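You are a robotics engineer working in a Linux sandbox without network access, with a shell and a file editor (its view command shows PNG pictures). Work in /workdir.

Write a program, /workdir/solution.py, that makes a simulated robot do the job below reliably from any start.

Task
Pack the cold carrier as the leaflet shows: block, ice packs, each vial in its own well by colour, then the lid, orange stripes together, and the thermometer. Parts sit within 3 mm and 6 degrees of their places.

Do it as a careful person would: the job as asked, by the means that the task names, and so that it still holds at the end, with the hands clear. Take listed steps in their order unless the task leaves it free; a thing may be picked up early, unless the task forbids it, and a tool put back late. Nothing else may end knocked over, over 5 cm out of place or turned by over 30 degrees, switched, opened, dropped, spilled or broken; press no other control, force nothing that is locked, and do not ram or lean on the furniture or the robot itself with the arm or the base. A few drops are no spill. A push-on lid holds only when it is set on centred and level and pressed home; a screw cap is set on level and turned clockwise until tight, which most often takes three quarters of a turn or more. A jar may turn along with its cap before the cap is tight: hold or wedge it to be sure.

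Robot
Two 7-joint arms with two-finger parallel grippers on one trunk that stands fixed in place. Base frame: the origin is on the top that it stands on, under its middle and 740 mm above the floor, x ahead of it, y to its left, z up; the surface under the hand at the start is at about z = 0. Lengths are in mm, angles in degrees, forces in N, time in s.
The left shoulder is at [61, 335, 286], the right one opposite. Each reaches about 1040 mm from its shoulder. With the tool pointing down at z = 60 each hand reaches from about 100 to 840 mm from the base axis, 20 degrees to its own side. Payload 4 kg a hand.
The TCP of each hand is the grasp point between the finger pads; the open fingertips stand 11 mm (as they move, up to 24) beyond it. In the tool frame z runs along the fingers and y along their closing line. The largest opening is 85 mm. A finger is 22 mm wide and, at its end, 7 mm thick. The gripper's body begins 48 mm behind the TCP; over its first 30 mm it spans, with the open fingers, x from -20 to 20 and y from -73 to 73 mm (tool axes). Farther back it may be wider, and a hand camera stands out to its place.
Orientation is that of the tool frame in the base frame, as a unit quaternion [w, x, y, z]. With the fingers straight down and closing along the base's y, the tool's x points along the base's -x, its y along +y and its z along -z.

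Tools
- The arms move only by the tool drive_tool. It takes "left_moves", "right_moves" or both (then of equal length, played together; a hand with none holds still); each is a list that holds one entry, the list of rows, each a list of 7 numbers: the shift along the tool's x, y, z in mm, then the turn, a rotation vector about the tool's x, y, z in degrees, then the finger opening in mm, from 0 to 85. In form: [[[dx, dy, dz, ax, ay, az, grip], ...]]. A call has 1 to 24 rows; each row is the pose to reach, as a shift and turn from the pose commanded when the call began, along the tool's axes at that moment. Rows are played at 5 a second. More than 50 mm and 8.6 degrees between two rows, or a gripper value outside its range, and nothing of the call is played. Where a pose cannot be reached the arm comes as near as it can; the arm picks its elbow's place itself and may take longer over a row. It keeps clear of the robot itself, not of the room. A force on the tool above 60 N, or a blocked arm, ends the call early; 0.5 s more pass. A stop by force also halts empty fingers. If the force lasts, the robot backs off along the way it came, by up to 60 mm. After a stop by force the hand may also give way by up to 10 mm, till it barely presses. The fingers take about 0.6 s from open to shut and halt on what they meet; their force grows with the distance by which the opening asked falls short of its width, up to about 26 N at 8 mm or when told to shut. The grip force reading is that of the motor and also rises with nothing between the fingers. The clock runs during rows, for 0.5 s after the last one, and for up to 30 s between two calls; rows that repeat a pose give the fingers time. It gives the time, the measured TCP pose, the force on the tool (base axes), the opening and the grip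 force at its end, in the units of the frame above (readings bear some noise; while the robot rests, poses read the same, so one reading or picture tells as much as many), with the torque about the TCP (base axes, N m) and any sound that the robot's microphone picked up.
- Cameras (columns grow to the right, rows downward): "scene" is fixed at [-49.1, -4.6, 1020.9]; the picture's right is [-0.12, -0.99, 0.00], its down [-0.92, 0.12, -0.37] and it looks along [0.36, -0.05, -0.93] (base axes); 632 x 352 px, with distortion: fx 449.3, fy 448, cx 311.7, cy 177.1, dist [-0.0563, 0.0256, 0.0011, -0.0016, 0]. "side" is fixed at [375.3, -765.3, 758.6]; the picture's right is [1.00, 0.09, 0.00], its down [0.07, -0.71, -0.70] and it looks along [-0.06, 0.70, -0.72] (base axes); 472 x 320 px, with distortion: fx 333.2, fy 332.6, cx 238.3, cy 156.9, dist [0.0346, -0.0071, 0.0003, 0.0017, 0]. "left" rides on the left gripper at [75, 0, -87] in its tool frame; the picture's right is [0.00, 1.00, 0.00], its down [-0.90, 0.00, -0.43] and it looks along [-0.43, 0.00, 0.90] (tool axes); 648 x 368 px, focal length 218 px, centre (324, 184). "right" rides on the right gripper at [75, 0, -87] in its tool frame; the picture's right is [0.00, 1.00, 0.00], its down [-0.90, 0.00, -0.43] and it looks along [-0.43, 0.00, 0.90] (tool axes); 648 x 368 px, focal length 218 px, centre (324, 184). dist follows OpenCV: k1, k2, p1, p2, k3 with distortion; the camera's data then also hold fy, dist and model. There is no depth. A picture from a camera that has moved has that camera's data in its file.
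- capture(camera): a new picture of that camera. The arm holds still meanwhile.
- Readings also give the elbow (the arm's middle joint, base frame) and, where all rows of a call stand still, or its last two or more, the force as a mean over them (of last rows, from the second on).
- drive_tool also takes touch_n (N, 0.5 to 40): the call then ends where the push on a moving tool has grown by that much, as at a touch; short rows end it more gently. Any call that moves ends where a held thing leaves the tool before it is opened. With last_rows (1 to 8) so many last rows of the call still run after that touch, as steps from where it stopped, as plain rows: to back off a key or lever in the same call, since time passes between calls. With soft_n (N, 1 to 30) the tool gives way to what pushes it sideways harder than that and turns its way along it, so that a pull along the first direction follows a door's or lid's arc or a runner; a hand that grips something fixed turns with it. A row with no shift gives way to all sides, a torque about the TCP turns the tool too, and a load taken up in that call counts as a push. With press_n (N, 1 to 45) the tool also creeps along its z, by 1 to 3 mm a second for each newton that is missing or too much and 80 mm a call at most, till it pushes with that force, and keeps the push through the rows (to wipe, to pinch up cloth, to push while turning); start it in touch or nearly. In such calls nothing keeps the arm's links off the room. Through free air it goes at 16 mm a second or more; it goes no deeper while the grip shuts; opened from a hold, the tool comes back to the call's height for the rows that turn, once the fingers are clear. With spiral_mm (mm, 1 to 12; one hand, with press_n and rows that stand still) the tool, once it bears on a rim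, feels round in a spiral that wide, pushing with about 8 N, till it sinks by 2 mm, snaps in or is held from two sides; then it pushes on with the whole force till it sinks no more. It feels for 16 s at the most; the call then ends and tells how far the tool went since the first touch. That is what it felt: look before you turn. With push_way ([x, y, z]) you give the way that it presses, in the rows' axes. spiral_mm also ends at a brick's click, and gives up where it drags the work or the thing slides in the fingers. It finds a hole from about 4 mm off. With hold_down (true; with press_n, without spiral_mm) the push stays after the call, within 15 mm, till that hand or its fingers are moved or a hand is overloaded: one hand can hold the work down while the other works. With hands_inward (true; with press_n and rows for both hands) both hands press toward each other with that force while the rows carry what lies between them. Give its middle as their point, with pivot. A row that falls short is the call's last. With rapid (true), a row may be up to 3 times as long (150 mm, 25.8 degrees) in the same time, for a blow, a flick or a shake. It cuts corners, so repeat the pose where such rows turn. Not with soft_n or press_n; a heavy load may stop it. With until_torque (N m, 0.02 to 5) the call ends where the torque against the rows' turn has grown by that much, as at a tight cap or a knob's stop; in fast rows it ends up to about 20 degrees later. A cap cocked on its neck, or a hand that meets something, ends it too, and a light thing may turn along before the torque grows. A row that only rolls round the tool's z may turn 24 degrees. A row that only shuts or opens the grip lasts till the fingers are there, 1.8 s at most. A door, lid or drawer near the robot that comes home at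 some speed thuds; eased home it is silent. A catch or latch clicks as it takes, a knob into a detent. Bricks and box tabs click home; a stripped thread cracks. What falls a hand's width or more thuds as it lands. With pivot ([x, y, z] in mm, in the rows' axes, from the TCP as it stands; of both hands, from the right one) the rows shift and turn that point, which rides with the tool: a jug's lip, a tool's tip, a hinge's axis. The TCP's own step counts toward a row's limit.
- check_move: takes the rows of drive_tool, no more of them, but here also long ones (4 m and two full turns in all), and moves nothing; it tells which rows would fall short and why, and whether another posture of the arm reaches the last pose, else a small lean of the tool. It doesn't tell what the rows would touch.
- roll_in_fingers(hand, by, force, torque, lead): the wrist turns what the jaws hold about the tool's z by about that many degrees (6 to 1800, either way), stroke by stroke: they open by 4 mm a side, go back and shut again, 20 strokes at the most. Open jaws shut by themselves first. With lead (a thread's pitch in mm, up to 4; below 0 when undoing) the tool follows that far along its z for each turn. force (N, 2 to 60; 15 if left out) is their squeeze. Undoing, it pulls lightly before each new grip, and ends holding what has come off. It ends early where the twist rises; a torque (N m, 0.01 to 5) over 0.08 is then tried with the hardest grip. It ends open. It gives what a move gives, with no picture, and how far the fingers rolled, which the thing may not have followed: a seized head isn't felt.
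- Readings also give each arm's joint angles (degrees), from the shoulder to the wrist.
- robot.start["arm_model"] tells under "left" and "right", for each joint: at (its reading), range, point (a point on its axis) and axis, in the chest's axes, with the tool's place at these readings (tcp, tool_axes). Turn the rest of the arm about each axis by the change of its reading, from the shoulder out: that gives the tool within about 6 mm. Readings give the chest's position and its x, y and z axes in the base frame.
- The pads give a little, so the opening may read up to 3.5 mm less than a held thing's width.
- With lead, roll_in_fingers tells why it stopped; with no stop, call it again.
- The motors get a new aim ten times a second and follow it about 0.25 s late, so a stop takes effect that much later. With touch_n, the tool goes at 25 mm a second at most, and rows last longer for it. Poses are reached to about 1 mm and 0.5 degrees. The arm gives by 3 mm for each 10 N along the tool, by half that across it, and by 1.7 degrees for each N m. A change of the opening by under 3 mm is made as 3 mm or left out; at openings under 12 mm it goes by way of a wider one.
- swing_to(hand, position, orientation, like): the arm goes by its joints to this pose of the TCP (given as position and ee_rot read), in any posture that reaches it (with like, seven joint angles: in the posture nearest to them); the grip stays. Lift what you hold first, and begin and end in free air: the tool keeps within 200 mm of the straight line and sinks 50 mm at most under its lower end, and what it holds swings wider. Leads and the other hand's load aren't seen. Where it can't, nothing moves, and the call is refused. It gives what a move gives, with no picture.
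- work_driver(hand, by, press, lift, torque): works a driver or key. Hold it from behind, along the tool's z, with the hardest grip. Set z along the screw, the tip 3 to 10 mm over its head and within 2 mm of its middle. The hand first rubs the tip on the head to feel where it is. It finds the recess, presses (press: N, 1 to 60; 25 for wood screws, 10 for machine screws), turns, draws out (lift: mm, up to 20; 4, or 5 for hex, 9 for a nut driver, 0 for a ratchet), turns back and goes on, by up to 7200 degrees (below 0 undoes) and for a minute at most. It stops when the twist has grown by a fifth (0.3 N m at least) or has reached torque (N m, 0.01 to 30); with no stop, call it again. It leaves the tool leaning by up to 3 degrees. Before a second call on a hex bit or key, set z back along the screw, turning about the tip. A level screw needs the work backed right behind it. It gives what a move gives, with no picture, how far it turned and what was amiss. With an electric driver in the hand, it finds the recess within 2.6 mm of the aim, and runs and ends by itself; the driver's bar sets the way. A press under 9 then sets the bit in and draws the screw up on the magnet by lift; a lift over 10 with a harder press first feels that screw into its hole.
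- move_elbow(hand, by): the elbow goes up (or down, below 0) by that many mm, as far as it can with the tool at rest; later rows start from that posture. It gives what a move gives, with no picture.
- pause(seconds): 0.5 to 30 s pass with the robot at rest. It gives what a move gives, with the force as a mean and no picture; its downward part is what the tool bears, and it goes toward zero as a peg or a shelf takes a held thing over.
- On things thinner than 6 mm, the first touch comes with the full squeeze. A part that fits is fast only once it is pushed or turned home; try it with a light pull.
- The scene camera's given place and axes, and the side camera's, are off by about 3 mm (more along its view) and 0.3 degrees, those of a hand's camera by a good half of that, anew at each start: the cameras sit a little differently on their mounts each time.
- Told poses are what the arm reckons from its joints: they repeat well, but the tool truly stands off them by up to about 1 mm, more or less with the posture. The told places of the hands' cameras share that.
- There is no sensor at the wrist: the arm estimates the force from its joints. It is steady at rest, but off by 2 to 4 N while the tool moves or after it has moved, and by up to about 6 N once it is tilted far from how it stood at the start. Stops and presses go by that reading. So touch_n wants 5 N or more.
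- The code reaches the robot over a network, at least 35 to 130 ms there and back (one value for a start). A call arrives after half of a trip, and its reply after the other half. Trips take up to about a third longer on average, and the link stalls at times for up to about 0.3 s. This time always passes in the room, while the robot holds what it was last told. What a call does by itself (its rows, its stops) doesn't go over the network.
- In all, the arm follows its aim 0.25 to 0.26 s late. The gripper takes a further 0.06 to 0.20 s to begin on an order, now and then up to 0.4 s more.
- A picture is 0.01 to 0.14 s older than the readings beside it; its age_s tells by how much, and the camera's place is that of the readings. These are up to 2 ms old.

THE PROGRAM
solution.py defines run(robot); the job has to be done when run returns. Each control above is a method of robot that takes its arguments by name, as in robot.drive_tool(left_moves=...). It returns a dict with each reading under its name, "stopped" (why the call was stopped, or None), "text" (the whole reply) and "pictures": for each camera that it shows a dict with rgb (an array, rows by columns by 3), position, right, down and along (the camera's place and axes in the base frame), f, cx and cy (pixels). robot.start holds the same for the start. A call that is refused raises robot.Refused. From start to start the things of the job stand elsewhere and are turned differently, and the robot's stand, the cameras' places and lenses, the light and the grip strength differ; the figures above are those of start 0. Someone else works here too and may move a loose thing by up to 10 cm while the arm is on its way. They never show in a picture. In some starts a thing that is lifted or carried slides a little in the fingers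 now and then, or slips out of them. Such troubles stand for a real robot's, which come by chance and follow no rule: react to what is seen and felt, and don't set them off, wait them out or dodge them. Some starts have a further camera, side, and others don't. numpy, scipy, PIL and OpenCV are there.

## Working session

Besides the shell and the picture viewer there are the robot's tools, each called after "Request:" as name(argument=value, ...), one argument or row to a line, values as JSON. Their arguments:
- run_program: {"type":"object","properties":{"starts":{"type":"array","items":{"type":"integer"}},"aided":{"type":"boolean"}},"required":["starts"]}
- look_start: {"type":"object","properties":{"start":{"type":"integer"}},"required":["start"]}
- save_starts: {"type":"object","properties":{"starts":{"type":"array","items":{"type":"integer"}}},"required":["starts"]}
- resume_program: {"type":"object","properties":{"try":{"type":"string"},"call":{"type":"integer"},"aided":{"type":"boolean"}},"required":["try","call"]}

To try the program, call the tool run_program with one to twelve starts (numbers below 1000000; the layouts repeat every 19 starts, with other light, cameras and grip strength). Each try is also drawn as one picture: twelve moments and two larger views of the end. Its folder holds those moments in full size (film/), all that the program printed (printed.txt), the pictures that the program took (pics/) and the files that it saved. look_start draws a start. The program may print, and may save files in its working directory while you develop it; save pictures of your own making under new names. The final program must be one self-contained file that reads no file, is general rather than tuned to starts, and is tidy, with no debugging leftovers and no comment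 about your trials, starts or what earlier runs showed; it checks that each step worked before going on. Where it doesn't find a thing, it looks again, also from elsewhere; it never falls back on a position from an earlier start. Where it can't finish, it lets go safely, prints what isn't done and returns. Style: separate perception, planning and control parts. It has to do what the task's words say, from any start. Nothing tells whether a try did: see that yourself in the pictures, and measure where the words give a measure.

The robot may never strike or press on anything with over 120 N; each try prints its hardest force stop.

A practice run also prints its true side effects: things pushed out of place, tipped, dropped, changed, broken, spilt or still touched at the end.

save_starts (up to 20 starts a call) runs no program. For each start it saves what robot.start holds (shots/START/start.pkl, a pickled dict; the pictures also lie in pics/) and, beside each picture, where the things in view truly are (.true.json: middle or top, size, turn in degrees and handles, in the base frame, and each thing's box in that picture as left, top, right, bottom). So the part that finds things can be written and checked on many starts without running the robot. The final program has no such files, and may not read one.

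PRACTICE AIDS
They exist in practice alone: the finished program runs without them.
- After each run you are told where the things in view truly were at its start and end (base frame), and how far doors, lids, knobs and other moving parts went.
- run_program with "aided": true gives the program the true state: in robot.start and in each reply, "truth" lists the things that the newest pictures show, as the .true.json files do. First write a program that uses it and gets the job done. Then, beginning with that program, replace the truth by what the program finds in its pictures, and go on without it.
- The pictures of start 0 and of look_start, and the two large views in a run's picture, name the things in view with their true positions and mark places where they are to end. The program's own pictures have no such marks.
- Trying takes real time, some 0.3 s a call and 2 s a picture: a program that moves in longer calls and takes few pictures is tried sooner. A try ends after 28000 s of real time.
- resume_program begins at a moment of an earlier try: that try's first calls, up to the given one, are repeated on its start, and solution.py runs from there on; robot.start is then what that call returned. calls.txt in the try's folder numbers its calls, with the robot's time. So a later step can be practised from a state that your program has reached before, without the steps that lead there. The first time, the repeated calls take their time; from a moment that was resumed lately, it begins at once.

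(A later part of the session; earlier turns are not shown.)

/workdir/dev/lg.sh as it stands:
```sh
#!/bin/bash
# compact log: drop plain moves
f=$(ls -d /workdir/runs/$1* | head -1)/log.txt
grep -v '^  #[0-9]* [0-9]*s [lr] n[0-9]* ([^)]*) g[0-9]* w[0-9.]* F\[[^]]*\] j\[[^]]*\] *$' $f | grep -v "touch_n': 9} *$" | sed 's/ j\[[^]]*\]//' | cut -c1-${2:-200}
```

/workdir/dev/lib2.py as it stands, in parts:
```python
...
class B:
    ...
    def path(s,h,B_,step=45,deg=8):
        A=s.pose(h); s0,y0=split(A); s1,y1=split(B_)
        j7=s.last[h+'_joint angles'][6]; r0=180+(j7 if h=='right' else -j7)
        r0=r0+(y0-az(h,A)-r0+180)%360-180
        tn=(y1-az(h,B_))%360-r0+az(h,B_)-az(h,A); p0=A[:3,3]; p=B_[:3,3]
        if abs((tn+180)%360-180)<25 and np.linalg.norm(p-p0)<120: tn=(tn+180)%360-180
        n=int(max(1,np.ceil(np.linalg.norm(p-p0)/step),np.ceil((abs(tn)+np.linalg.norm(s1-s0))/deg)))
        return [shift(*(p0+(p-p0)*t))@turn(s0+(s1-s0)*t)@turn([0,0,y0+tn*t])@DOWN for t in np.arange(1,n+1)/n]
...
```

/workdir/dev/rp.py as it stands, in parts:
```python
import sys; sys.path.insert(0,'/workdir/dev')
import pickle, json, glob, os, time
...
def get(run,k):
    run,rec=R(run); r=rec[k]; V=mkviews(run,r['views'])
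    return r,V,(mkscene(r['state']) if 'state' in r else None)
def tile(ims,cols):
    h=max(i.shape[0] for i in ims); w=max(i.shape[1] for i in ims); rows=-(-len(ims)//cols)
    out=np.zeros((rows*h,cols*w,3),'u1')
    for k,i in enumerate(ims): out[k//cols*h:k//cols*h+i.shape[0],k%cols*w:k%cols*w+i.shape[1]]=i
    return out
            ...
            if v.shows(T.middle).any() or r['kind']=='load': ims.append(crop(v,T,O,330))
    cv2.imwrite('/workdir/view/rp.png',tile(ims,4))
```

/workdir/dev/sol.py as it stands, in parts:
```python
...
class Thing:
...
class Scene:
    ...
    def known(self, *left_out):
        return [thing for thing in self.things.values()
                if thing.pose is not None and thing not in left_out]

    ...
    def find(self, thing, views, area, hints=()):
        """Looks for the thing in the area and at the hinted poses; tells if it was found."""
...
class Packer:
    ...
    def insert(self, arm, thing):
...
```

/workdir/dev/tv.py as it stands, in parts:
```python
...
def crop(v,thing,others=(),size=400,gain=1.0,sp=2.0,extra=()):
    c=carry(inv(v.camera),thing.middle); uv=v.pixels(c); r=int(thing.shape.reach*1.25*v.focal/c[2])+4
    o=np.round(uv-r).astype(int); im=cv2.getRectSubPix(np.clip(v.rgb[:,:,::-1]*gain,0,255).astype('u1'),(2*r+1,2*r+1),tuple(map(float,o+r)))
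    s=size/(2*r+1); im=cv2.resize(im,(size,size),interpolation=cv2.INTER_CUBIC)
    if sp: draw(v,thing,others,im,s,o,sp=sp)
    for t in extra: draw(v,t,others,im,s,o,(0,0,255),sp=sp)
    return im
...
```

Request:
run_program(
  starts=[2,3,10,11,12,9],
  aided=true,
)

```text
start 2: the program ran to its end; ended at 152 s after 110 calls; force stops 0; side effects: none; picture: runs/015_start2/film.png
truly, at the start (base frame, mm): cold carrier base middle [422.0, 193.0, 26.0], turned -2.0 degrees; cold block middle [450.0, -43.0, 37.0], turned 138.0 degrees; cold carrier lid middle [446.0, 419.0, 63.0], turned -91.0 degrees; frozen vial middle [362.0, -33.0, 29.0], turned -90.0 degrees; frozen vial middle [362.0, -108.0, 29.0], turned -90.0 degrees; frozen vial middle [362.0, -183.0, 29.0], turned -90.0 degrees; frozen vial middle [297.0, -33.0, 29.0], turned -90.0 degrees; frozen vial middle [222.0, -98.0, 6.0], turned 101.0 degrees; frozen vial middle [196.0, -181.0, 25.0], turned -135.0 degrees; ice pack middle [307.0, 471.0, 37.0], turned -91.0 degrees; ice pack middle [306.0, 371.0, 37.0], turned -91.0 degrees; dial thermometer middle [390.0, -278.0, 24.0], turned 44.0 degrees; ice pack board middle [386.0, 420.0, 8.0], turned -91.0 degrees; teal t-shirt middle [404.0, 680.0, 49.0], its own corners (two of the hem, then the upper outer ends) [[413.0, 587.0, 10.0], [385.0, 690.0, 7.0], [534.0, 599.0, 17.0], [344.0, 612.0, 6.0]], the middle of its top edge [436.0, 789.0, 10.0], 12% lying open; vial board middle [387.0, -108.0, 19.0], turned -90.0 degrees; laundry basket middle [427.0, 688.0, 43.0], turned 0.0 degrees
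truly, at the end (base frame, mm): cold carrier base middle [422.0, 193.0, 26.0], turned -2.0 degrees; cold block middle [450.0, -43.0, 37.0], turned 138.0 degrees; cold carrier lid middle [421.0, 194.0, 89.0], turned -2.0 degrees; frozen vial middle [362.0, -33.0, 29.0], turned -90.0 degrees; frozen vial middle [362.0, -108.0, 29.0], turned -90.0 degrees; frozen vial middle [362.0, -183.0, 29.0], turned -90.0 degrees; frozen vial middle [297.0, -33.0, 29.0], turned -90.0 degrees; frozen vial middle [222.0, -98.0, 6.0], turned 101.0 degrees; frozen vial middle [196.0, -181.0, 25.0], turned -135.0 degrees; ice pack middle [307.0, 471.0, 37.0], turned -91.0 degrees; ice pack middle [306.0, 371.0, 37.0], turned -91.0 degrees; dial thermometer middle [340.0, -352.0, 11.0], turned -81.0 degrees; vial board middle [387.0, -108.0, 19.0], turned -90.0 degrees; teal t-shirt middle [404.0, 680.0, 49.0], its own corners (two of the hem, then the upper outer ends) [[413.0, 587.0, 10.0], [385.0, 690.0, 7.0], [534.0, 599.0, 17.0], [344.0, 612.0, 6.0]], the middle of its top edge [436.0, 789.0, 10.0], 12% lying open; laundry basket middle [427.0, 688.0, 43.0], turned 0.0 degrees; ice pack board middle [386.0, 420.0, 8.0], turned -91.0 degrees
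Trying again: the right hand has no way to [ 377. -297.   53.].
While putting things right, the right hand has no way to [ 388. -340.   58.].
While putting things right, the right hand has no way to [ 388. -340.   58.].
While putting things right, the right hand has no way to [ 388. -340.   58.].
Trying again: the thermometer has slipped.
While putting things right, a move was refused: 99.0 is not a number from 0 to 85.
While putting things right, a move was refused: 99.0 is not a number from 0 to 85.
While putting things right, a move was refused: 99.0 is not a number from 0 to 85.
Stopped: the thermometer can't be taken where it is. Not done: thermometer.
While putting things right, a move was refused: 99.0 is not a number from 0 to 85.
While putting things right, a move was refused: 99.0 is not a number from 0 to 85.
While putting things right, a move was refused: 99.0 is not a number from 0 to 85.
n run
    packer.leave()
    ~~~~~~~~~~~~^^
  File "solution.py", line 1955, in g
    r = f(*a, **k)
  File "solution.py", line 1872, in leave
    arm.rise(100)
    ~~~~~~~~^^^^^
  File "solution.py", line 1511, in rise
    self._drive(glide(self.aim, raised(self.aim, height), spacing=20) + [raised(self.aim, height)])
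    ~~~~~~~~~~~^^^^^^^^^^^^^^^^^^^^^^^^^^^^^^^^^^^^^^^^^^^^^^^^^^^^^^^^^^^^^^^^^^^^^^^^^^^^^^^^^^^^
  File "solution.py", line 1477, in _drive
    raise Mishap(f"a move was refused: {refusal}") from refusal
<run_path>.Mishap: a move was refused: 99.0 is not a number from 0 to 85

calls 110 time 149.8 cpu 37

start 3: the program ran to its end; ended at 158 s after 116 calls; force stops 0; side effects: cc board a is still touched; picture: runs/015_start3/film.png
truly, at the start (base frame, mm): cold carrier base middle [324.0, -65.0, 26.0], turned 7.0 degrees; cold block middle [435.0, -230.0, 37.0], turned 78.0 degrees; cold carrier lid middle [440.0, 214.0, 63.0], turned -90.0 degrees; frozen vial middle [362.0, -233.0, 29.0], turned -90.0 degrees; frozen vial middle [362.0, -308.0, 29.0], turned -90.0 degrees; frozen vial middle [362.0, -383.0, 29.0], turned -90.0 degrees; frozen vial middle [297.0, -233.0, 29.0], turned -90.0 degrees; frozen vial middle [297.0, -308.0, 29.0], turned -90.0 degrees; frozen vial middle [344.0, -447.0, 25.0], turned 108.0 degrees; ice pack middle [300.0, 264.0, 37.0], turned -90.0 degrees; ice pack middle [300.0, 164.0, 37.0], turned -90.0 degrees; dial thermometer middle [540.0, -506.0, 24.0], turned 20.0 degrees; ice pack board middle [380.0, 214.0, 8.0], turned -90.0 degrees; cold carrier leaflet middle [644.0, -50.0, 133.0], turned -90.0 degrees; vial board middle [387.0, -308.0, 19.0], turned -90.0 degrees
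truly, at the end (base frame, mm): cold carrier base middle [324.0, -65.0, 26.0], turned 7.0 degrees; cold block middle [435.0, -230.0, 37.0], turned 78.0 degrees; cold carrier lid middle [324.0, -65.0, 89.0], turned 6.0 degrees; frozen vial middle [362.0, -233.0, 29.0], turned -90.0 degrees; frozen vial middle [362.0, -308.0, 29.0], turned -90.0 degrees; frozen vial middle [362.0, -383.0, 29.0], turned -90.0 degrees; frozen vial middle [297.0, -233.0, 29.0], turned -90.0 degrees; frozen vial middle [297.0, -308.0, 29.0], turned -90.0 degrees; frozen vial middle [344.0, -447.0, 25.0], turned 108.0 degrees; ice pack middle [300.0, 264.0, 37.0], turned -90.0 degrees; ice pack middle [300.0, 164.0, 37.0], turned -90.0 degrees; dial thermometer middle [541.0, -511.0, 24.0], turned 2.0 degrees; ice pack board middle [380.0, 214.0, 8.0], turned -90.0 degrees; cold carrier leaflet middle [644.0, -50.0, 133.0], turned -90.0 degrees; teal t-shirt middle [404.0, 480.0, 49.0], its own corners (two of the hem, then the upper outer ends) [[413.0, 387.0, 10.0], [385.0, 490.0, 7.0], [534.0, 399.0, 17.0], [344.0, 412.0, 6.0]], the middle of its top edge [436.0, 589.0, 10.0], 12% lying open; laundry basket middle [427.0, 488.0, 43.0], turned 0.0 degrees
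Trying again: a swing was refused: it found no way there; nothing moved.
While putting things right, a swing was refused: it found no way there; nothing moved.
While putting things right, a swing was refused: it found no way there; nothing moved.
While putting things right, a swing was refused: it found no way there; nothing moved.
Trying again: the thermometer has slipped.
While putting things right, a move was refused: 99.2 is not a number from 0 to 85.
While putting things right, a move was refused: 99.2 is not a number from 0 to 85.
While putting things right, a move was refused: 99.2 is not a number from 0 to 85.
Stopped: the thermometer can't be taken where it is. Not done: thermometer.
While putting things right, a move was refused: 99.2 is not a number from 0 to 85.
While putting things right, a move was refused: 99.2 is not a number from 0 to 85.
While putting things right, a move was refused: 99.2 is not a number from 0 to 85.
n run
    packer.leave()
    ~~~~~~~~~~~~^^
  File "solution.py", line 1955, in g
    r = f(*a, **k)
  File "solution.py", line 1872, in leave
    arm.rise(100)
    ~~~~~~~~^^^^^
  File "solution.py", line 1511, in rise
    self._drive(glide(self.aim, raised(self.aim, height), spacing=20) + [raised(self.aim, height)])
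    ~~~~~~~~~~~^^^^^^^^^^^^^^^^^^^^^^^^^^^^^^^^^^^^^^^^^^^^^^^^^^^^^^^^^^^^^^^^^^^^^^^^^^^^^^^^^^^^
  File "solution.py", line 1477, in _drive
    raise Mishap(f"a move was refused: {refusal}") from refusal
<run_path>.Mishap: a move was refused: 99.2 is not a number from 0 to 85

calls 116 time 156.3 cpu 31

start 10: the program ran to its end; ended at 194 s after 113 calls; force stops 0; side effects: none; picture: runs/015_start10/film.png
truly, at the start (base frame, mm): cold carrier base middle [373.0, 193.0, 26.0], turned -7.0 degrees; cold block middle [455.0, -27.0, 37.0], turned 118.0 degrees; cold carrier lid middle [497.0, 452.0, 63.0], turned -178.0 degrees; frozen vial middle [353.0, -31.0, 29.0], turned -89.0 degrees; frozen vial middle [354.0, -106.0, 29.0], turned -89.0 degrees; frozen vial middle [417.0, -255.0, 25.0], turned -22.0 degrees; frozen vial middle [288.0, -32.0, 29.0], turned -89.0 degrees; frozen vial middle [289.0, -107.0, 29.0], turned -89.0 degrees; frozen vial middle [364.0, -259.0, 25.0], turned -147.0 degrees; ice pack middle [300.0, 470.0, 37.0], turned -90.0 degrees; ice pack middle [301.0, 370.0, 37.0], turned -90.0 degrees; dial thermometer middle [595.0, -79.0, 16.0], turned -86.0 degrees; vial board middle [379.0, -106.0, 19.0], turned -89.0 degrees; teal t-shirt middle [404.0, 680.0, 49.0], its own corners (two of the hem, then the upper outer ends) [[413.0, 587.0, 10.0], [385.0, 690.0, 7.0], [534.0, 599.0, 17.0], [344.0, 612.0, 6.0]], the middle of its top edge [436.0, 789.0, 10.0], 12% lying open; ice pack board middle [380.0, 421.0, 8.0], turned -90.0 degrees; cold carrier leaflet middle [644.0, 150.0, 133.0], turned -90.0 degrees
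truly, at the end (base frame, mm): cold carrier base middle [371.0, 192.0, 26.0], turned -6.0 degrees; cold block middle [455.0, -27.0, 37.0], turned 118.0 degrees; cold carrier lid middle [370.0, 193.0, 89.0], turned -6.0 degrees; frozen vial middle [353.0, -31.0, 29.0], turned -89.0 degrees; frozen vial middle [354.0, -106.0, 29.0], turned -89.0 degrees; frozen vial middle [417.0, -255.0, 25.0], turned -22.0 degrees; frozen vial middle [288.0, -32.0, 29.0], turned -89.0 degrees; frozen vial middle [289.0, -107.0, 29.0], turned -89.0 degrees; frozen vial middle [364.0, -259.0, 25.0], turned -147.0 degrees; ice pack middle [300.0, 470.0, 37.0], turned -90.0 degrees; ice pack middle [301.0, 370.0, 37.0], turned -90.0 degrees; dial thermometer middle [441.0, 380.0, 32.0], turned -45.0 degrees; teal t-shirt middle [404.0, 680.0, 49.0], its own corners (two of the hem, then the upper outer ends) [[413.0, 587.0, 10.0], [385.0, 690.0, 7.0], [534.0, 599.0, 17.0], [344.0, 612.0, 6.0]], the middle of its top edge [436.0, 789.0, 10.0], 12% lying open; laundry basket middle [427.0, 688.0, 43.0], turned 0.0 degrees; ice pack board middle [380.0, 421.0, 8.0], turned -90.0 degrees
Trying again: there is no place to look from.
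Trying again: there is no room to look at the thermometer.
Trying again: there is no room to look at the thermometer.
Trying again: there is no room to look at the thermometer.
Trying again: there is no room to look at the thermometer.
Trying again: there is no room to look at the thermometer.
Trying again: there is no room to look at the thermometer.
Trying again: there is no room to look at the thermometer.
Stopped: the thermometer won't go in. Not done: thermometer.
calls 113 time 193.6 cpu 34

start 11: the program ran to its end; ended at 140 s after 93 calls; force stops 0; side effects: none; picture: runs/015_start11/film.png
truly, at the start (base frame, mm): cold carrier base middle [373.0, -60.0, 26.0], turned -158.0 degrees; cold block middle [436.0, -237.0, 37.0], turned 85.0 degrees; cold carrier lid middle [422.0, 223.0, 63.0], turned -99.0 degrees; frozen vial middle [362.0, -233.0, 29.0], turned -90.0 degrees; frozen vial middle [362.0, -308.0, 29.0], turned -90.0 degrees; frozen vial middle [373.0, -456.0, 25.0], turned -86.0 degrees; frozen vial middle [297.0, -233.0, 29.0], turned -90.0 degrees; frozen vial middle [238.0, -320.0, 25.0], turned -66.0 degrees; frozen vial middle [297.0, -383.0, 29.0], turned -90.0 degrees; ice pack middle [297.0, 237.0, 37.0], turned -85.0 degrees; ice pack middle [305.0, 137.0, 37.0], turned -85.0 degrees; dial thermometer middle [524.0, -449.0, 16.0], turned -97.0 degrees; vial board middle [387.0, -308.0, 19.0], turned -90.0 degrees; cold carrier leaflet middle [644.0, -50.0, 133.0], turned -90.0 degrees; ice pack board middle [381.0, 194.0, 8.0], turned -85.0 degrees
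truly, at the end (base frame, mm): cold carrier base middle [373.0, -60.0, 26.0], turned -158.0 degrees; cold block middle [436.0, -237.0, 37.0], turned 85.0 degrees; cold carrier lid middle [374.0, -60.0, 89.0], turned -158.0 degrees; frozen vial middle [362.0, -233.0, 29.0], turned -90.0 degrees; frozen vial middle [362.0, -308.0, 29.0], turned -90.0 degrees; frozen vial middle [373.0, -456.0, 25.0], turned -86.0 degrees; frozen vial middle [297.0, -233.0, 29.0], turned -90.0 degrees; frozen vial middle [238.0, -320.0, 25.0], turned -66.0 degrees; frozen vial middle [297.0, -383.0, 29.0], turned -90.0 degrees; ice pack middle [297.0, 237.0, 37.0], turned -85.0 degrees; ice pack middle [305.0, 137.0, 37.0], turned -85.0 degrees; dial thermometer middle [441.0, 181.0, 32.0], turned -135.0 degrees; teal t-shirt middle [404.0, 480.0, 49.0], its own corners (two of the hem, then the upper outer ends) [[413.0, 387.0, 10.0], [385.0, 490.0, 7.0], [534.0, 399.0, 17.0], [344.0, 412.0, 6.0]], the middle of its top edge [436.0, 589.0, 10.0], 12% lying open; laundry basket middle [427.0, 488.0, 43.0], turned 0.0 degrees; vial board middle [387.0, -308.0, 19.0], turned -90.0 degrees
Trying again: there is no room to look at the thermometer.
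Trying again: there is no place to look from.
Trying again: there is no room to look at the thermometer.
Trying again: there is no place to look from.
Trying again: there is no place to look from.
Trying again: there is no place to look from.
Trying again: there is no place to look from.
Trying again: there is no place to look from.
Stopped: the thermometer won't go in. Not done: thermometer.
calls 93 time 140.2 cpu 36

start 12: the program ran to its end; ended at 330 s after 265 calls; force stops 0; side effects: none; picture: runs/015_start12/film.png
truly, at the start (base frame, mm): cold carrier base middle [428.0, 188.0, 26.0], turned 177.0 degrees; cold block middle [443.0, -26.0, 37.0], turned 15.0 degrees; cold carrier lid middle [526.0, 439.0, 63.0], turned -3.0 degrees; frozen vial middle [362.0, -33.0, 29.0], turned -90.0 degrees; frozen vial middle [362.0, -108.0, 29.0], turned -90.0 degrees; frozen vial middle [350.0, -260.0, 25.0], turned 141.0 degrees; frozen vial middle [297.0, -33.0, 29.0], turned -90.0 degrees; frozen vial middle [297.0, -108.0, 29.0], turned -90.0 degrees; frozen vial middle [297.0, -183.0, 29.0], turned -90.0 degrees; ice pack middle [307.0, 458.0, 37.0], turned -90.0 degrees; ice pack middle [307.0, 358.0, 37.0], turned -90.0 degrees; dial thermometer middle [530.0, -194.0, 19.0], turned -53.0 degrees; teal t-shirt middle [404.0, 680.0, 49.0], its own corners (two of the hem, then the upper outer ends) [[413.0, 587.0, 10.0], [385.0, 690.0, 7.0], [534.0, 599.0, 17.0], [344.0, 612.0, 6.0]], the middle of its top edge [436.0, 789.0, 10.0], 12% lying open; laundry basket middle [427.0, 688.0, 43.0], turned 0.0 degrees; ice pack board middle [387.0, 408.0, 8.0], turned -90.0 degrees; vial board middle [387.0, -108.0, 19.0], turned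 -90.0 degrees
truly, at the end (base frame, mm): cold carrier base middle [428.0, 188.0, 26.0], turned 177.0 degrees; cold block middle [443.0, -26.0, 37.0], turned 15.0 degrees; cold carrier lid middle [330.0, 515.0, 60.0], turned -2.0 degrees; frozen vial middle [362.0, -33.0, 29.0], turned -90.0 degrees; frozen vial middle [362.0, -108.0, 29.0], turned -90.0 degrees; frozen vial middle [350.0, -260.0, 25.0], turned 141.0 degrees; frozen vial middle [297.0, -33.0, 29.0], turned -90.0 degrees; frozen vial middle [297.0, -108.0, 29.0], turned -90.0 degrees; frozen vial middle [297.0, -183.0, 29.0], turned -90.0 degrees; ice pack middle [313.0, 406.0, 25.0], turned 113.0 degrees; ice pack middle [307.0, 357.0, 37.0], turned -89.0 degrees; dial thermometer middle [530.0, -194.0, 19.0], turned -53.0 degrees; teal t-shirt middle [405.0, 686.0, 48.0], its own corners (two of the hem, then the upper outer ends) [[411.0, 593.0, 10.0], [386.0, 696.0, 7.0], [533.0, 603.0, 17.0], [343.0, 618.0, 6.0]], the middle of its top edge [440.0, 795.0, 9.0], 12% lying open; laundry basket middle [427.0, 694.0, 43.0], turned -2.0 degrees; ice pack board middle [387.0, 408.0, 8.0], turned -90.0 degrees
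Trying again: a move was refused: the rows must be a list of 1 to 24 entries.
While putting things right, there is no room to set the lid down.
While putting things right, there is no room to set the lid down.
While putting things right, there is no room to set the lid down.
Trying again: the lid has slipped.
While putting things right, there is no room to set the lid down.
While putting things right, there is no room to set the lid down.
While putting things right, there is no room to set the lid down.
Trying again: the lid has slipped.
While putting things right, there is no room to set the lid down.
While putting things right, there is no room to set the lid down.
While putting things right, there is no room to set the lid down.
Trying again: the lid has slipped.
While putting things right, there is no room to set the lid down.
While putting things right, there is no room to set the lid down.
While putting things right, there is no room to set the lid down.
Trying again: the lid is not where it was.
While putting things right, there is no room to set the lid down.
While putting things right, there is no room to set the lid down.
While putting things right, there is no room to set the lid down.
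Trying again: the lid has slipped.
While putting things right, there is no room to set the lid down.
While putting things right, there is no room to set the lid down.
While putting things right, there is no room to set the lid down.
Stopped: the lid is not to be found. Not done: lid, thermometer.
While putting things right, there is no room to set the lid down.
While putting things right, there is no room to set the lid down.
While putting things right, there is no room to set the lid down.
calls 265 time 330.2 cpu 65

start 9: the program ran to its end; ended at 321 s after 243 calls; force stops 0; side effects: none; picture: runs/015_start9/film.png
truly, at the start (base frame, mm): cold carrier base middle [189.0, -48.0, 26.0], turned 46.0 degrees; cold block middle [376.0, -215.0, 37.0], turned 12.0 degrees; cold carrier lid middle [367.0, 237.0, 63.0], turned 0.0 degrees; frozen vial middle [262.0, -233.0, 29.0], turned -90.0 degrees; frozen vial middle [262.0, -308.0, 29.0], turned -90.0 degrees; frozen vial middle [262.0, -383.0, 29.0], turned -90.0 degrees; frozen vial middle [197.0, -233.0, 29.0], turned -90.0 degrees; frozen vial middle [139.0, -347.0, 25.0], turned 113.0 degrees; frozen vial middle [225.0, -474.0, 25.0], turned -148.0 degrees; ice pack middle [207.0, 258.0, 37.0], turned -90.0 degrees; ice pack middle [207.0, 158.0, 37.0], turned -90.0 degrees; dial thermometer middle [483.0, -307.0, 24.0], turned 48.0 degrees; cold carrier leaflet middle [544.0, -50.0, 133.0], turned -90.0 degrees; ice pack board middle [287.0, 208.0, 8.0], turned -90.0 degrees; vial board middle [287.0, -308.0, 19.0], turned -90.0 degrees
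truly, at the end (base frame, mm): cold carrier base middle [189.0, -48.0, 26.0], turned 46.0 degrees; cold block middle [376.0, -214.0, 37.0], turned 11.0 degrees; cold carrier lid middle [189.0, -48.0, 89.0], turned 45.0 degrees; frozen vial middle [262.0, -232.0, 29.0], turned -90.0 degrees; frozen vial middle [262.0, -307.0, 29.0], turned -90.0 degrees; frozen vial middle [262.0, -382.0, 29.0], turned -90.0 degrees; frozen vial middle [197.0, -232.0, 29.0], turned -90.0 degrees; frozen vial middle [139.0, -347.0, 25.0], turned 113.0 degrees; frozen vial middle [225.0, -474.0, 25.0], turned -148.0 degrees; ice pack middle [207.0, 258.0, 37.0], turned -90.0 degrees; ice pack middle [207.0, 158.0, 37.0], turned -90.0 degrees; dial thermometer middle [483.0, -307.0, 24.0], turned 48.0 degrees; teal t-shirt middle [304.0, 480.0, 49.0], its own corners (two of the hem, then the upper outer ends) [[313.0, 387.0, 10.0], [285.0, 490.0, 7.0], [434.0, 399.0, 17.0], [244.0, 412.0, 6.0]], the middle of its top edge [336.0, 589.0, 10.0], 12% lying open; laundry basket middle [327.0, 488.0, 43.0], turned 0.0 degrees; vial board middle [287.0, -307.0, 19.0], turned -90.0 degrees
Trying again: the thermometer is not where it was.
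Trying again: there is no room to look at the thermometer.
Trying again: the thermometer is not where it was.
Trying again: the fingers didn't close on the thermometer.
Trying again: the thermometer is not where it was.
Trying again: the thermometer is not where it was.
Trying again: the thermometer is not where it was.
Trying again: the thermometer is not where it was.
Trying again: the thermometer is not where it was.
Stopped: the thermometer won't go in. Not done: thermometer.
calls 243 time 320.7 cpu 60
```

```bash
cd /workdir; for s in 2 3; do echo "#### $s"; awk '/== carry_out thermometer/{f=1} f' runs/015_start$s/log.txt | head -42 | cut -c1-230 ; done
```

```text
#### 2
== carry_out thermometer
  #74 110s l n13 (329.0,560.3,320.5 l0 y-180) g60 w60.5 F[-1, -4, 1] j[17, 11, 69, 99, -10, 78, 54] 
== inspect right thermometer  
  #76 116s r n23 (322.2,-225.3,122.8 l35 y-93) g54 w54.2 F[1, 0, 1] j[59, 33, 18, 116, 17, 59, 34] 
  #77 117s r n2 (322.0,-225.3,84.7 l35 y-93) g54 w53.8 F[0, 1, -1] j[59, 38, 18, 118, 17, 53, 32] 
  #79 118s r n3 (393.1,-229.0,85.5 l35 y-93) g54 w54.2 F[0, 1, 0] j[51, 41, 18, 108, 18, 56, 39] 
find[19] thermometer ok 0.49/0.37 hint 0.49 [389.9,-276.4,25.0 t180.0 y-2.7] err(-0.1,1.6,1.0) true t180 y44.0  0.4s
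== pick right thermometer c301 pick(390.4,-267.7,29.5 l35 y-93) place(376.8,-296.8,22.6 l55 y135) o54/46
  #81 121s r n4 (390.2,-267.3,54.2 l35 y-93) g54 w54.2 F[1, 0, 0] j[49, 44, 20, 114, 20, 47, 39] 
  #82 122s r n6 (390.6,-267.6,41.0 l35 y-93) g54 w53.8 F[1, 0, 1] j[49, 46, 20, 114, 20, 45, 38] {'touch_n': 9}
  #83 124s r n6 (390.5,-268.5,28.7 l35 y-93) g54 w53.8 F[0, 0, 2] j[48, 47, 19, 114, 20, 44, 37] {'touch_n': 9}
  #84 125s r n1 (390.6,-268.4,28.9 l35 y-93) g0 w32.0 F[1, -1, 2] j[48, 47, 19, 114, 20, 44, 37] 
== set_down right c301 pick(390.4,-267.7,29.5 l35 y-93) place(376.8,-296.8,22.6 l55 y135) o54/46
  #85 130s r n18 (391.1,-268.1,349.3 l35 y-93) g0 w32.0 F[1, -1, -3] j[50, 16, 20, 91, 24, 94, 55] 
  #86 134s r swing_to n1 (380.0,-333.0,349.7 l0 y-180) g0 w32.0 F[0, 0, 1] j[5, 1, 6, 97, 0, 82, 1] {'hand': 'right', 'position': [380.0, -333.0, 350.0], 'orientation': [0.0, 1.0, -6.123233995736766e-17, 0.0], 'like': [0, 5, 0, 95
!! MISHAP the right hand has no way to [ 377. -297.   53.]
== recover 
== set_down right c44 pick(379.8,-332.9,350.3 l0 y-180) place(388.2,-340.0,27.5 l35 y-180) o0/46
  #87 135s r n2 (380.1,-332.8,349.9 l0 y-180) g0 w32.0 F[0, 0, 0] j[5, 1, 6, 97, 0, 82, 1] 
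  #88 136s r swing_to n1 (380.1,-332.8,349.8 l0 y-180) g0 w32.0 F[0, 0, 1] j[5, 1, 6, 97, 0, 82, 1] {'hand': 'right', 'position': [380.0, -333.0, 350.0], 'orientation': [0.0, 1.0, -6.123233995736766e-17, 0.0], 'like': [0, 5, 0, 95
!! MISHAP the right hand has no way to [ 388. -340.   58.]
== set_down right c44 pick(379.9,-332.7,350.4 l0 y-180) place(388.2,-340.0,27.5 l35 y-180) o0/46
  #89 137s r n2 (380.1,-332.8,349.9 l0 y-180) g0 w32.0 F[0, 0, 1] j[5, 1, 6, 97, 0, 82, 1] 
  #90 137s r swing_to n1 (380.1,-332.8,349.8 l0 y-180) g0 w32.0 F[0, 0, 1] j[5, 1, 6, 97, 0, 82, 1] {'hand': 'right', 'position': [380.0, -333.0, 350.0], 'orientation': [0.0, 1.0, -6.123233995736766e-17, 0.0], 'like': [0, 5, 0, 95
!! MISHAP the right hand has no way to [ 388. -340.   58.]
== set_down right c44 pick(379.9,-332.7,350.4 l0 y-180) place(388.2,-340.0,27.5 l35 y-180) o0/46
  #91 138s r n2 (380.1,-332.8,349.9 l0 y-180) g0 w32.0 F[0, 0, 0] j[5, 1, 6, 97, 0, 82, 1] 
  #92 139s r swing_to n1 (380.1,-332.8,349.8 l0 y-180) g0 w32.0 F[0, 0, 1] j[5, 1, 6, 97, 0, 82, 1] {'hand': 'right', 'position': [380.0, -333.0, 350.0], 'orientation': [0.0, 1.0, -6.123233995736766e-17, 0.0], 'like': [0, 5, 0, 95
!! MISHAP the right hand has no way to [ 388. -340.   58.]
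== carry_out thermometer
== seek thermometer
  #94 142s r n8 (335.4,-346.6,189.6 l0 y180) g85 w85.0 F[0, 1, 1] j[-3, 5, 0, 126, 0, 49, 4]  {'heard': 'thud'}
!! MISHAP the thermometer has slipped
== recover 
  #95 143s r n4 (334.8,-346.3,249.5 l0 y180) g85 w85.0 F[0, 0, 0] j[-3, 0, 0, 118, 0, 62, 4] 
== set_down right c36 pick(334.8,-346.3,250.1 l0 y180) place(388.2,-340.0,27.5 l35 y-180) o0/99
  #97 146s r n12 (388.7,-340.4,56.3 l35 y180) g85 w85.0 F[1, -1, 0] j[-1, 49, 1, 94, 0, 72, 1] 
  #98 150s r n24 (389.0,-340.1,15.6 l35 y180) g85 w85.0 F[1, 1, 2] j[-1, 54, 1, 94, 0, 67, 1] {'touch_n': 6} STOP row 16 (right hand): touch
== let_go right 
  #99 drive_tool REFUSED 99.0 is not a number from 0 to 85
!! MISHAP a move was refused: 99.0 is not a number from 0 to 85
  #100 drive_tool REFUSED 99.0 is not a number from 0 to 85
#### 3
== carry_out thermometer
  #74 109s l n18 (330.3,561.4,319.3 l0 y-180) g60 w60.4 F[1, 0, 0] j[20, 14, 76, 98, -14, 78, 58] 
== inspect right thermometer  
  #76 114s r n23 (445.8,-573.2,320.1 l34 y48) g54 w54.4 F[0, 1, 0] j[77, -7, 125, 111, -29, 46, -72] 
  #77 118s r n15 (481.3,-578.4,73.4 l45 y1) g54 w54.0 F[1, 2, 0] j[84, -66, 115, 132, -38, -24, -73] 
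  #79 119s r n3 (479.7,-507.8,73.7 l45 y1) g54 w54.0 F[0, -1, -1] j[90, -71, 110, 142, -35, -42, -81] 
find[19] thermometer ok 0.48/0.26 hint 0.48 [538.2,-506.3,23.1 t180.0 y1.2] err(-1.8,-0.3,-0.9) true t180 y20.0  0.3s
== pick right thermometer c274 pick(526.4,-506.6,25.8 l45 y1) place(438.1,141.9,41.3 l45 y135) o54/46
  #82 122s r n5 (526.8,-505.9,50.4 l45 y1) g54 w54.0 F[0, 2, -1] j[97, -75, 112, 135, -34, -44, -81] 
  #83 124s r n6 (526.8,-506.4,37.2 l45 y1) g54 w54.0 F[0, 2, 0] j[97, -77, 113, 135, -32, -44, -81] {'touch_n': 9}
  #84 125s r n5 (525.9,-507.1,25.1 l45 y1) g54 w54.0 F[0, 1, 0] j[97, -80, 114, 134, -30, -45, -80] {'touch_n': 9}
  #85 127s r n1 (526.0,-507.2,25.3 l45 y1) g0 w31.6 F[0, 1, 0] j[97, -80, 114, 134, -30, -45, -80] 
== set_down right c274 pick(526.4,-506.6,25.8 l45 y1) place(438.1,141.9,41.3 l45 y135) o54/46
  #86 check: right hand would fall short: row 8, 9, 10, 11, 12, 13, 14, 15, 16, 17, 18, 19, 20, 21 (row 8: joint 6, 7 at its end (1 is at the shoulder); short by 10.0 mm and 3.0 degrees; another posture of the arm reaches the last
  #87 check: right hand would fall short: row 9, 10, 11, 12, 13, 14, 15, 16, 17, 18, 19, 20, 21, 22 (row 9: joint 7 at its end (1 is at the shoulder); short by 33.0 mm and 11.0 degrees; another posture of the arm reaches the last 
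  #88 check: right hand would fall short: row 13, 14, 15, 16, 17 (row 13: joint 1 at its end (1 is at the shoulder); short by 11.0 mm and 2.0 degrees; another posture of the arm reaches the last pose)
  #89 check: right hand would fall short: row 15, 16, 17, 18, 19 (row 15: joint 1 at its end (1 is at the shoulder); short by 61.0 mm and 16.0 degrees; another posture of the arm reaches the last pose)
  #90 132s r n18 (526.0,-506.6,349.9 l45 y1) g0 w31.6 F[-1, 2, -1] j[99, -3, 138, 114, -46, 36, -108] 
  #91 swing_to REFUSED it found no way there; nothing moved
!! MISHAP a swing was refused: it found no way there; nothing moved
== recover 
== set_down right c86 pick(525.8,-506.9,350.2 l45 y1) place(438.2,141.8,41.9 l45 y135) o0/45
  #92 133s r n2 (525.8,-506.7,349.8 l45 y1) g0 w31.6 F[-1, 2, -1] j[99, -3, 138, 114, -46, 36, -108] 
  #93 swing_to REFUSED it found no way there; nothing moved
!! MISHAP a swing was refused: it found no way there; nothing moved
== set_down right c86 pick(525.7,-506.9,350.2 l45 y1) place(438.2,141.8,41.9 l45 y135) o0/45
  #94 134s r n2 (525.8,-506.7,349.8 l45 y1) g0 w31.6 F[-1, 2, -1] j[99, -3, 138, 114, -46, 36, -108] 
  #95 swing_to REFUSED it found no way there; nothing moved
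!! MISHAP a swing was refused: it found no way there; nothing moved
== set_down right c86 pick(525.6,-506.9,350.2 l45 y1) place(438.2,141.8,41.9 l45 y135) o0/45
  #96 135s r n2 (525.8,-506.7,349.8 l45 y1) g0 w31.6 F[-1, 2, -1] j[99, -3, 138, 114, -46, 36, -108] 
  #97 swing_to REFUSED it found no way there; nothing moved
!! MISHAP a swing was refused: it found no way there; nothing moved
== carry_out thermometer
== seek thermometer
  #99 141s r n23 (493.6,-560.1,349.4 l10 y138) g85 w85.2 F[0, 0, 0] j[112, -24, 127, 79, 16, 76, -25]  {'heard': 'thud'}
!! MISHAP the thermometer has slipped
== recover 
== set_down right c66 pick(493.3,-560.2,349.9 l10 y138) place(429.2,133.8,41.3 l45 y30) o0/99
  #101 146s r n23 (456.2,-150.8,349.9 l30 y-72) g85 w85.2 F[-1, 0, -1] j[100, -13, 64, 111, 22, 46, 63] 
  #102 151s r n23 (431.0,133.3,109.7 l45 y30) g85 w85.2 F[0, 1, -1] j[89, 44, 39, 117, -1, -12, 143] 
  #103 152s r n2 (430.0,134.0,70.9 l45 y30) g85 w85.2 F[-2, 2, -1] j[88, 50, 37, 117, -2, -17, 140] 
```

```bash
cd /workdir; for s in 10 11; do echo "#### $s"; awk '/== carry_out thermometer/{f=1} f' runs/015_start$s/log.txt | head -36 | cut -c1-190 ; done;  echo "#### 12"; awk '/== carry_out lid/{f=1} f' runs/015_start12/log.txt | head -36 | cut -c1-190; echo "#### 9"; dev/lg.sh 015_start9 | awk '/find.12/{f=1} f'  | egrep "find|MISH|pick" | head -30
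```

```text
#### 10
== carry_out thermometer
  #76 128s l n23 (339.5,444.2,320.7 l3 y130) g60 w60.3 F[-1, 0, 0] j[-4, -3, 18, 107, 0, 74, 73] 
  #77 130s l n8 (329.8,559.7,320.8 l0 y180) g60 w60.3 F[-1, -1, 1] j[-15, 7, 29, 98, -3, 77, 45] 
== inspect right thermometer  
  #79 135s r n22 (511.3,-112.1,111.3 l15 y-85) g34 w34.4 F[1, 1, 1] j[34, 38, 27, 98, -40, 53, 109] 
  #81 136s r n3 (580.9,-105.4,111.3 l15 y-85) g34 w34.4 F[1, 0, 1] j[30, 45, 26, 82, -39, 60, 105] 
find[19] thermometer ok 0.51/0.22 hint 0.51 [596.2,-79.1,12.4 t90.0 y4.8] err(1.2,-0.1,-3.6) true t90 y-86.0  0.3s
== pick right thermometer c307 pick(580.3,-88.0,40.8 l15 y-85) place(423.4,345.3,53.9 l30 y-90) o34/26
  #84 139s r n5 (579.9,-87.9,170.8 l15 y-85) g34 w34.4 F[1, 0, 1] j[33, 41, 28, 78, -36, 67, 99] 
  #85 144s r n24 (580.4,-88.3,52.4 l15 y-85) g34 w34.4 F[0, 1, 3] j[31, 50, 24, 84, -43, 54, 107] {'touch_n': 9}
  #86 146s r n6 (580.5,-87.2,40.6 l15 y-85) g34 w34.4 F[1, -1, 3] j[30, 52, 24, 84, -43, 52, 108] {'touch_n': 9}
  #87 147s r n1 (581.0,-88.0,41.4 l15 y-85) g0 w14.1 F[2, 0, 5] j[30, 52, 24, 84, -43, 53, 108] 
== set_down right c307 pick(580.3,-88.0,40.8 l15 y-85) place(423.4,345.3,53.9 l30 y-90) o34/26
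  #89 152s r n19 (422.7,345.0,84.4 l30 y-90) g0 w14.1 F[0, 0, 0] j[64, 60, 22, 61, -53, 46, 66] 
  #90 155s r n23 (422.6,345.6,53.9 l30 y-90) g0 w14.1 F[0, -1, 0] j[64, 62, 20, 62, -54, 43, 68] {'touch_n': 6} STOP row 13 (right hand): touch
== let_go right 
  #91 156s r n1 (422.5,345.4,53.6 l30 y-90) g26 w26.6 F[0, 0, 0] j[64, 62, 20, 62, -54, 43, 68] 
  #92 158s r n4 (422.5,345.2,103.1 l30 y-90) g26 w26.6 F[1, -1, 0] j[64, 58, 22, 61, -50, 47, 64] 
== carry_out thermometer
== inspect right thermometer  
  #94 163s r n23 (366.3,290.5,150.3 l35 y-180) g54 w54.0 F[-1, 2, 0] j[103, 69, 71, 60, -34, 63, -55] 
  #97 165s r n6 (365.5,360.1,99.4 l35 y180) g54 w54.0 F[3, 2, 2] j[94, 78, 70, 35, -36, 73, -66] 
find[20] thermometer ok 0.40/0.29 hint 0.40 [439.1,362.6,28.3 t90.0 y0.9] err(-0.9,1.6,-3.7) true t90 y-89.0 DOUBT  0.9s
== pick right thermometer c183 pick(405.7,362.1,42.9 l35 y-179) place(438.4,209.4,136.7 l55 y129) o54/46
  #99 167s r n4 (406.2,361.3,67.4 l35 y-179) g54 w54.0 F[1, 1, 1] j[89, 81, 68, 31, -35, 71, -66] 
  #100 169s r n6 (405.4,362.0,53.9 l35 y-179) g54 w54.0 F[2, 1, 1] j[89, 83, 70, 31, -38, 70, -66] {'touch_n': 9}
  #101 171s r n5 (406.4,362.2,42.7 l35 y-179) g54 w54.0 F[0, 1, 2] j[89, 84, 70, 31, -38, 70, -66] {'touch_n': 9}
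  #102 172s r n1 (405.9,362.5,43.4 l35 y-179) g0 w31.1 F[2, -1, 4] j[89, 83, 70, 32, -38, 69, -66] 
== insert right thermometer
!! MISHAP there is no place to look from
== recover 
  #103 174s r n4 (405.9,361.8,103.2 l35 y-179) g0 w31.1 F[0, 0, 0] j[89, 79, 70, 30, -36, 74, -65] 
== set_down right c94 pick(405.8,362.1,103.5 l35 y-179) place(416.4,356.4,43.8 l35 y-135) o0/45
  #105 178s r n17 (416.8,355.8,73.4 l35 y-135) g0 w31.1 F[0, 1, 0] j[87, 63, 43, 71, -48, 28, 8] 
  #106 181s r n23 (417.1,357.3,43.6 l35 y-135) g0 w31.1 F[1, 0, 3] j[86, 65, 41, 71, -49, 24, 9] {'touch_n': 6} STOP row 12 (right hand): touch
== let_go right 
#### 11
== carry_out thermometer
  #74 108s l n23 (332.8,484.2,320.9 l0 y158) g60 w60.0 F[0, 0, 1] j[21, 0, 51, 104, 0, 76, 52] 
  #75 109s l n4 (330.3,560.3,320.4 l0 y180) g60 w60.0 F[-1, -2, 1] j[12, 10, 63, 98, -9, 77, 52] 
== inspect right thermometer  
  #77 113s r n19 (611.6,-456.3,116.8 l0 y-96) g34 w34.4 F[0, 0, 0] j[-19, 45, -12, 75, 10, 60, 90] 
  #79 114s r n3 (541.5,-450.1,115.9 l0 y-96) g34 w34.4 F[0, 0, 0] j[-22, 38, -13, 92, 10, 52, 90] 
find[19] thermometer ok 0.55/0.23 hint 0.55 [524.7,-448.1,16.9 t90.0 y173.5] err(0.7,0.9,0.9) true t90 y-97.0  0.4s
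== pick right thermometer c179 pick(541.2,-450.0,46.3 l0 y-97) place(451.7,168.3,58.3 l0 y-135) o34/26
  #82 118s r n5 (541.2,-449.8,71.0 l0 y-96) g34 w34.4 F[-1, 0, 0] j[-22, 42, -12, 94, 11, 45, 89] 
  #83 119s r n6 (540.9,-450.0,58.0 l0 y-96) g34 w34.4 F[0, 0, 0] j[-21, 43, -11, 95, 11, 44, 88] {'touch_n': 9}
  #84 121s r n6 (541.3,-450.4,46.0 l0 y-96) g34 w34.4 F[0, 0, 0] j[-21, 44, -11, 95, 12, 42, 88] {'touch_n': 9}
  #85 122s r n1 (541.4,-450.4,46.0 l0 y-96) g0 w13.9 F[0, 0, 0] j[-21, 44, -11, 95, 12, 42, 88] 
== set_down right c179 pick(541.2,-450.0,46.3 l0 y-97) place(451.7,168.3,58.3 l0 y-135) o34/26
  #87 127s r n23 (452.6,169.2,87.6 l0 y-135) g0 w13.9 F[0, 0, -1] j[50, 56, -5, 58, 4, 66, -9] 
  #88 130s r n23 (453.3,169.3,62.0 l0 y-135) g0 w13.9 F[0, 0, 2] j[50, 58, -5, 59, 5, 63, -9] {'touch_n': 6} STOP row 11 (right hand): touch
== let_go right 
  #89 131s r n1 (453.3,169.3,61.9 l0 y-135) g26 w26.8 F[0, 0, 1] j[50, 58, -5, 60, 5, 63, -9] 
  #90 133s r n4 (453.1,168.9,112.3 l0 y-135) g26 w26.8 F[0, -1, -1] j[50, 54, -5, 57, 4, 69, -9] 
== carry_out thermometer
== inspect right thermometer  
!! MISHAP there is no room to look at the thermometer
== recover 
  #91 134s r n5 (453.3,169.3,172.3 l0 y-135) g54 w53.5 F[0, -1, 0] j[50, 51, -5, 51, 4, 77, -9] 
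== carry_out thermometer
  #93 140s r n23 (328.0,-559.9,321.2 l0 y-180) g54 w53.5 F[0, 0, 0] j[-12, 6, 32, 98, -3, 76, 45] 
== inspect left thermometer  
!! MISHAP there is no place to look from
== recover 
== carry_out thermometer
== inspect right thermometer  
!! MISHAP there is no room to look at the thermometer
== recover 
== carry_out thermometer
== inspect left thermometer  
!! MISHAP there is no place to look from
== recover 
#### 12
== carry_out lid
== inspect left lid  
  #44 71s l n11 (537.7,368.3,185.0 l10 y177) g38 w37.7 F[0, -1, 0] j[8, 37, 22, 80, -11, 76, 17] 
  #46 72s l n3 (541.0,438.4,185.8 l10 y177) g38 w37.7 F[-1, 0, 1] j[1, 39, 22, 77, -10, 77, 24] 
find[15] lid ok 0.68/0.27 hint 0.68 [525.8,439.1,62.6 t0.1 y-3.4] err(-0.2,0.1,-0.4) true t0 y-3.0  0.6s
== pick left lid c61 pick(528.4,438.9,116.4 l10 y177) place(425.4,188.5,142.3 l10 y-4) o38/30
  #49 75s l n5 (529.1,438.4,141.0 l10 y177) g38 w37.7 F[0, 2, 2] j[2, 40, 23, 83, -12, 69, 26] 
  #50 77s l n6 (529.0,438.8,128.6 l10 y176) g38 w37.7 F[-2, 1, 2] j[2, 41, 22, 84, -12, 66, 26] {'touch_n': 9}
  #51 78s l n5 (529.0,438.6,116.8 l10 y176) g38 w37.7 F[-1, 0, 3] j[2, 42, 22, 85, -12, 65, 26] {'touch_n': 9}
  #52 80s l n1 (529.1,438.3,116.4 l10 y177) g0 w15.9 F[0, 1, 3] j[1, 42, 22, 85, -12, 65, 26] 
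== insert left lid
  #54 85s l n23 (408.8,123.0,222.6 l5 y88) g0 w15.9 F[-1, 1, 0] j[32, 16, -1, 105, 4, 55, 57] 
  #55 89s l n17 (415.1,17.5,177.5 l10 y-3) g0 w15.9 F[0, 0, 0] j[34, 26, -17, 100, 20, 49, 122] 
  #58 92s l n11 (255.1,199.0,177.7 l10 y-4) g0 w15.9 F[-1, 1, 1] j[22, -4, -19, 139, 8, 37, 137] 
  #61 95s l n9 (426.3,188.5,177.1 l10 y-4) g0 w15.9 F[-2, 1, 2] j[15, 16, -11, 117, 11, 39, 151] 
load[16] kept 0.69 slid 0.69 foot moved [ 0.1  0.  -0.1] turn [ 0. -0.  0.] [428.4,188.7,123.1 t0.3 y176.2] err(-0.6,-0.3,-0.9) true t0 y176.0 0.1s
find[17] base ok 0.41/0.16 hint 0.33 [428.2,187.1,25.9 t0.0 y-3.5] err(0.2,-0.9,-0.1) true t0 y177.0 DOUBT  0.5s
   place (430.8,187.0,141.4 l10 y177)
  #63 drive_tool REFUSED the rows must be a list of 1 to 24 entries
!! MISHAP a move was refused: the rows must be a list of 1 to 24 entries
== recover 
  #64 98s l n4 (426.5,188.7,237.7 l10 y-4) g0 w15.9 F[0, 0, -1] j[13, 10, -12, 110, 8, 51, 154] 
== set_down left c0 pick(425.7,188.6,237.2 l10 y-4) place(380.0,-380.0,115.7 l0 y-4) o15/35
!! MISHAP there is no room to set the lid down
== set_down left c0 pick(425.7,188.6,237.2 l10 y-4) place(380.0,-380.0,115.7 l0 y-4) o15/35
!! MISHAP there is no room to set the lid down
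== set_down left c0 pick(425.7,188.6,237.2 l10 y-4) place(380.0,-380.0,115.7 l0 y-4) o15/35
!! MISHAP there is no room to set the lid down
== carry_out lid
== seek lid
  #66 103s l n23 (466.1,348.6,236.2 l1 y159) g85 w85.1 F[-1, 1, 0] j[12, 17, 20, 101, -7, 62, 31]  {'heard': 'thud'}
!! MISHAP the lid has slipped
== recover 
== set_down left c0 pick(465.5,348.5,236.4 l1 y159) place(380.0,-380.0,115.7 l0 y159) o85/85
!! MISHAP there is no room to set the lid down
== set_down left c0 pick(465.5,348.5,236.4 l1 y159) place(380.0,-380.0,115.7 l0 y159) o85/85
#### 9
find[12] blue vial ok 0.55/0.31 hint 0.00 [260.5,-307.8,28.6 t0.0 y7.4] err(-1.5,0.2,-0.4) true t0 y-90.0  1.5s
find[13] thermometer ok 0.45/0.26 hint 0.00 [484.2,-307.2,25.2 t180.0 y-17.7] err(1.2,-0.2,1.2) true t180 y48.0  1.4s
find[14] white vial ok 0.44/0.13 hint 0.00 [137.8,-345.9,25.3 t0.0 y2.6] err(-1.2,1.1,0.3) true t0 y113.0  1.5s
find[15] lid ok 0.73/0.27 hint 0.73 [366.4,236.7,62.2 t0.0 y0.3] err(-0.6,-0.3,-0.8) true t0 y0.0  0.6s
== pick left lid c14 pick(366.4,236.7,113.2 l0 y-180) place(188.0,-47.4,139.1 l0 y-135) o38/30
find[17] base ok 0.69/0.21 hint 0.69 [187.9,-47.7,25.7 t0.3 y45.2] err(-1.1,0.3,-0.3) true t0 y46.0  0.5s
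find[18] lid ok 0.76/0.00 hint 0.76 [188.1,-48.1,87.8 t0.0 y45.2] err(-0.9,-0.1,-1.2) true t0 y45.0  0.1s
find[19] thermometer NOT FOUND 0.26/0.24 hint 0.26 [482.9,-308.7,25.3 t180.0 y-17.7] err(-0.1,-1.7,1.3) true t180 y48.0  1.0s
!! MISHAP the thermometer is not where it was
find[20] thermometer ok 0.63/0.27 hint 0.08 [483.4,-306.9,24.7 t180.0 y-5.8] err(0.4,0.1,0.7) true t180 y48.0  0.6s
!! MISHAP there is no room to look at the thermometer
find[21] thermometer ok 0.28/0.23 hint 0.23 [383.6,-390.3,30.1 t90.0 y15.5] err(-99.4,-83.3,6.1) true t180 y48.0 DOUBT  0.9s
find[22] thermometer ok 0.50/0.34 hint 0.08 [482.5,-308.6,24.7 t180.0 y8.3] err(-0.5,-1.6,0.7) true t180 y48.0  0.4s
find[23] thermometer NOT FOUND 0.25/0.23 hint 0.19 [367.3,-386.7,27.0 t53.6 y-1.6] err(-115.7,-79.7,3.0) true t180 y48.0  0.8s
!! MISHAP the thermometer is not where it was
find[24] thermometer ok 0.60/0.24 hint 0.08 [483.3,-306.7,24.1 t180.0 y-6.6] err(0.3,0.3,0.1) true t180 y48.0  0.7s
find[25] thermometer ok 0.28/0.18 hint 0.18 [383.4,-390.6,30.2 t90.0 y15.0] err(-99.6,-83.6,6.2) true t180 y48.0 DOUBT  0.9s
find[26] thermometer ok 0.46/0.33 hint 0.08 [482.8,-308.6,25.2 t180.0 y7.3] err(-0.2,-1.6,1.2) true t180 y48.0  0.4s
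find[27] thermometer ok 0.29/0.29 hint 0.15 [361.5,-381.6,25.0 t58.0 y-147.4] err(-121.5,-74.6,1.0) true t180 y48.0 DOUBT needle 167.4 0.7s
== pick right thermometer c71 pick(369.0,-409.5,46.9 l48 y106) place(204.3,12.5,138.7 l10 y-75) o54/46
!! MISHAP the fingers didn't close on the thermometer
find[28] thermometer ok 0.41/0.27 hint 0.04 [483.7,-307.5,22.3 t180.0 y-8.3] err(0.7,-0.5,-1.7) true t180 y48.0  0.3s
find[29] thermometer NOT FOUND 0.24/0.24 hint 0.20 [371.3,-392.4,31.5 t180.0 y4.8] err(-111.7,-85.4,7.5) true t180 y48.0  0.7s
!! MISHAP the thermometer is not where it was
find[30] thermometer ok 0.61/0.25 hint 0.08 [483.4,-306.6,24.3 t180.0 y2.0] err(0.4,0.4,0.3) true t180 y48.0  0.6s
find[31] thermometer NOT FOUND 0.24/0.21 hint 0.21 [383.8,-384.6,29.7 t90.0 y-64.7] err(-99.2,-77.6,5.7) true t180 y48.0  0.8s
!! MISHAP the thermometer is not where it was
find[32] thermometer ok 0.65/0.26 hint 0.08 [483.5,-306.9,24.2 t180.0 y-9.5] err(0.5,0.1,0.2) true t180 y48.0  0.6s
find[33] thermometer NOT FOUND 0.21/0.21 hint 0.21 [376.9,-372.1,23.4 t90.0 y-88.5] err(-106.1,-65.1,-0.6) true t180 y48.0  0.8s
!! MISHAP the thermometer is not where it was
```

```bash
cd /workdir/dev; export OMP_NUM_THREADS=1 OPENBLAS_NUM_THREADS=1; cat > /tmp/t.py <<'E'
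import sys; sys.path.insert(0,'/workdir/dev')
from rp import *
ims=[]
for run,k in (('015_start10',19),('015_start10',20),('015_start9',19),('015_start2',19)):
    r,V,S=get(run,k)
    th=S.things[r['name']]; ok=S.find(th,V,r['area'],r['hints']); sc,p=max(S.rated,key=lambda q:q[0])
    for v in V: ims.append(crop(v,Thing(th.name,th.shape,p),S.known(th),330,gain=1.2))
for run,k in (('015_start12',17),):
    r,V,S=get(run,k)
    big=[cv2.resize(v.rgb.astype('u1')[:,:,::-1]*v.clear[...,None]//2+v.rgb.astype('u1')[:,:,::-1]//2,(440,250)) for v in V]
cv2.imwrite('/workdir/view/rp.png',np.vstack([tile(ims,4),np.hstack(big)]))
E
python3 /tmp/t.py
```

```text
(no output)
```

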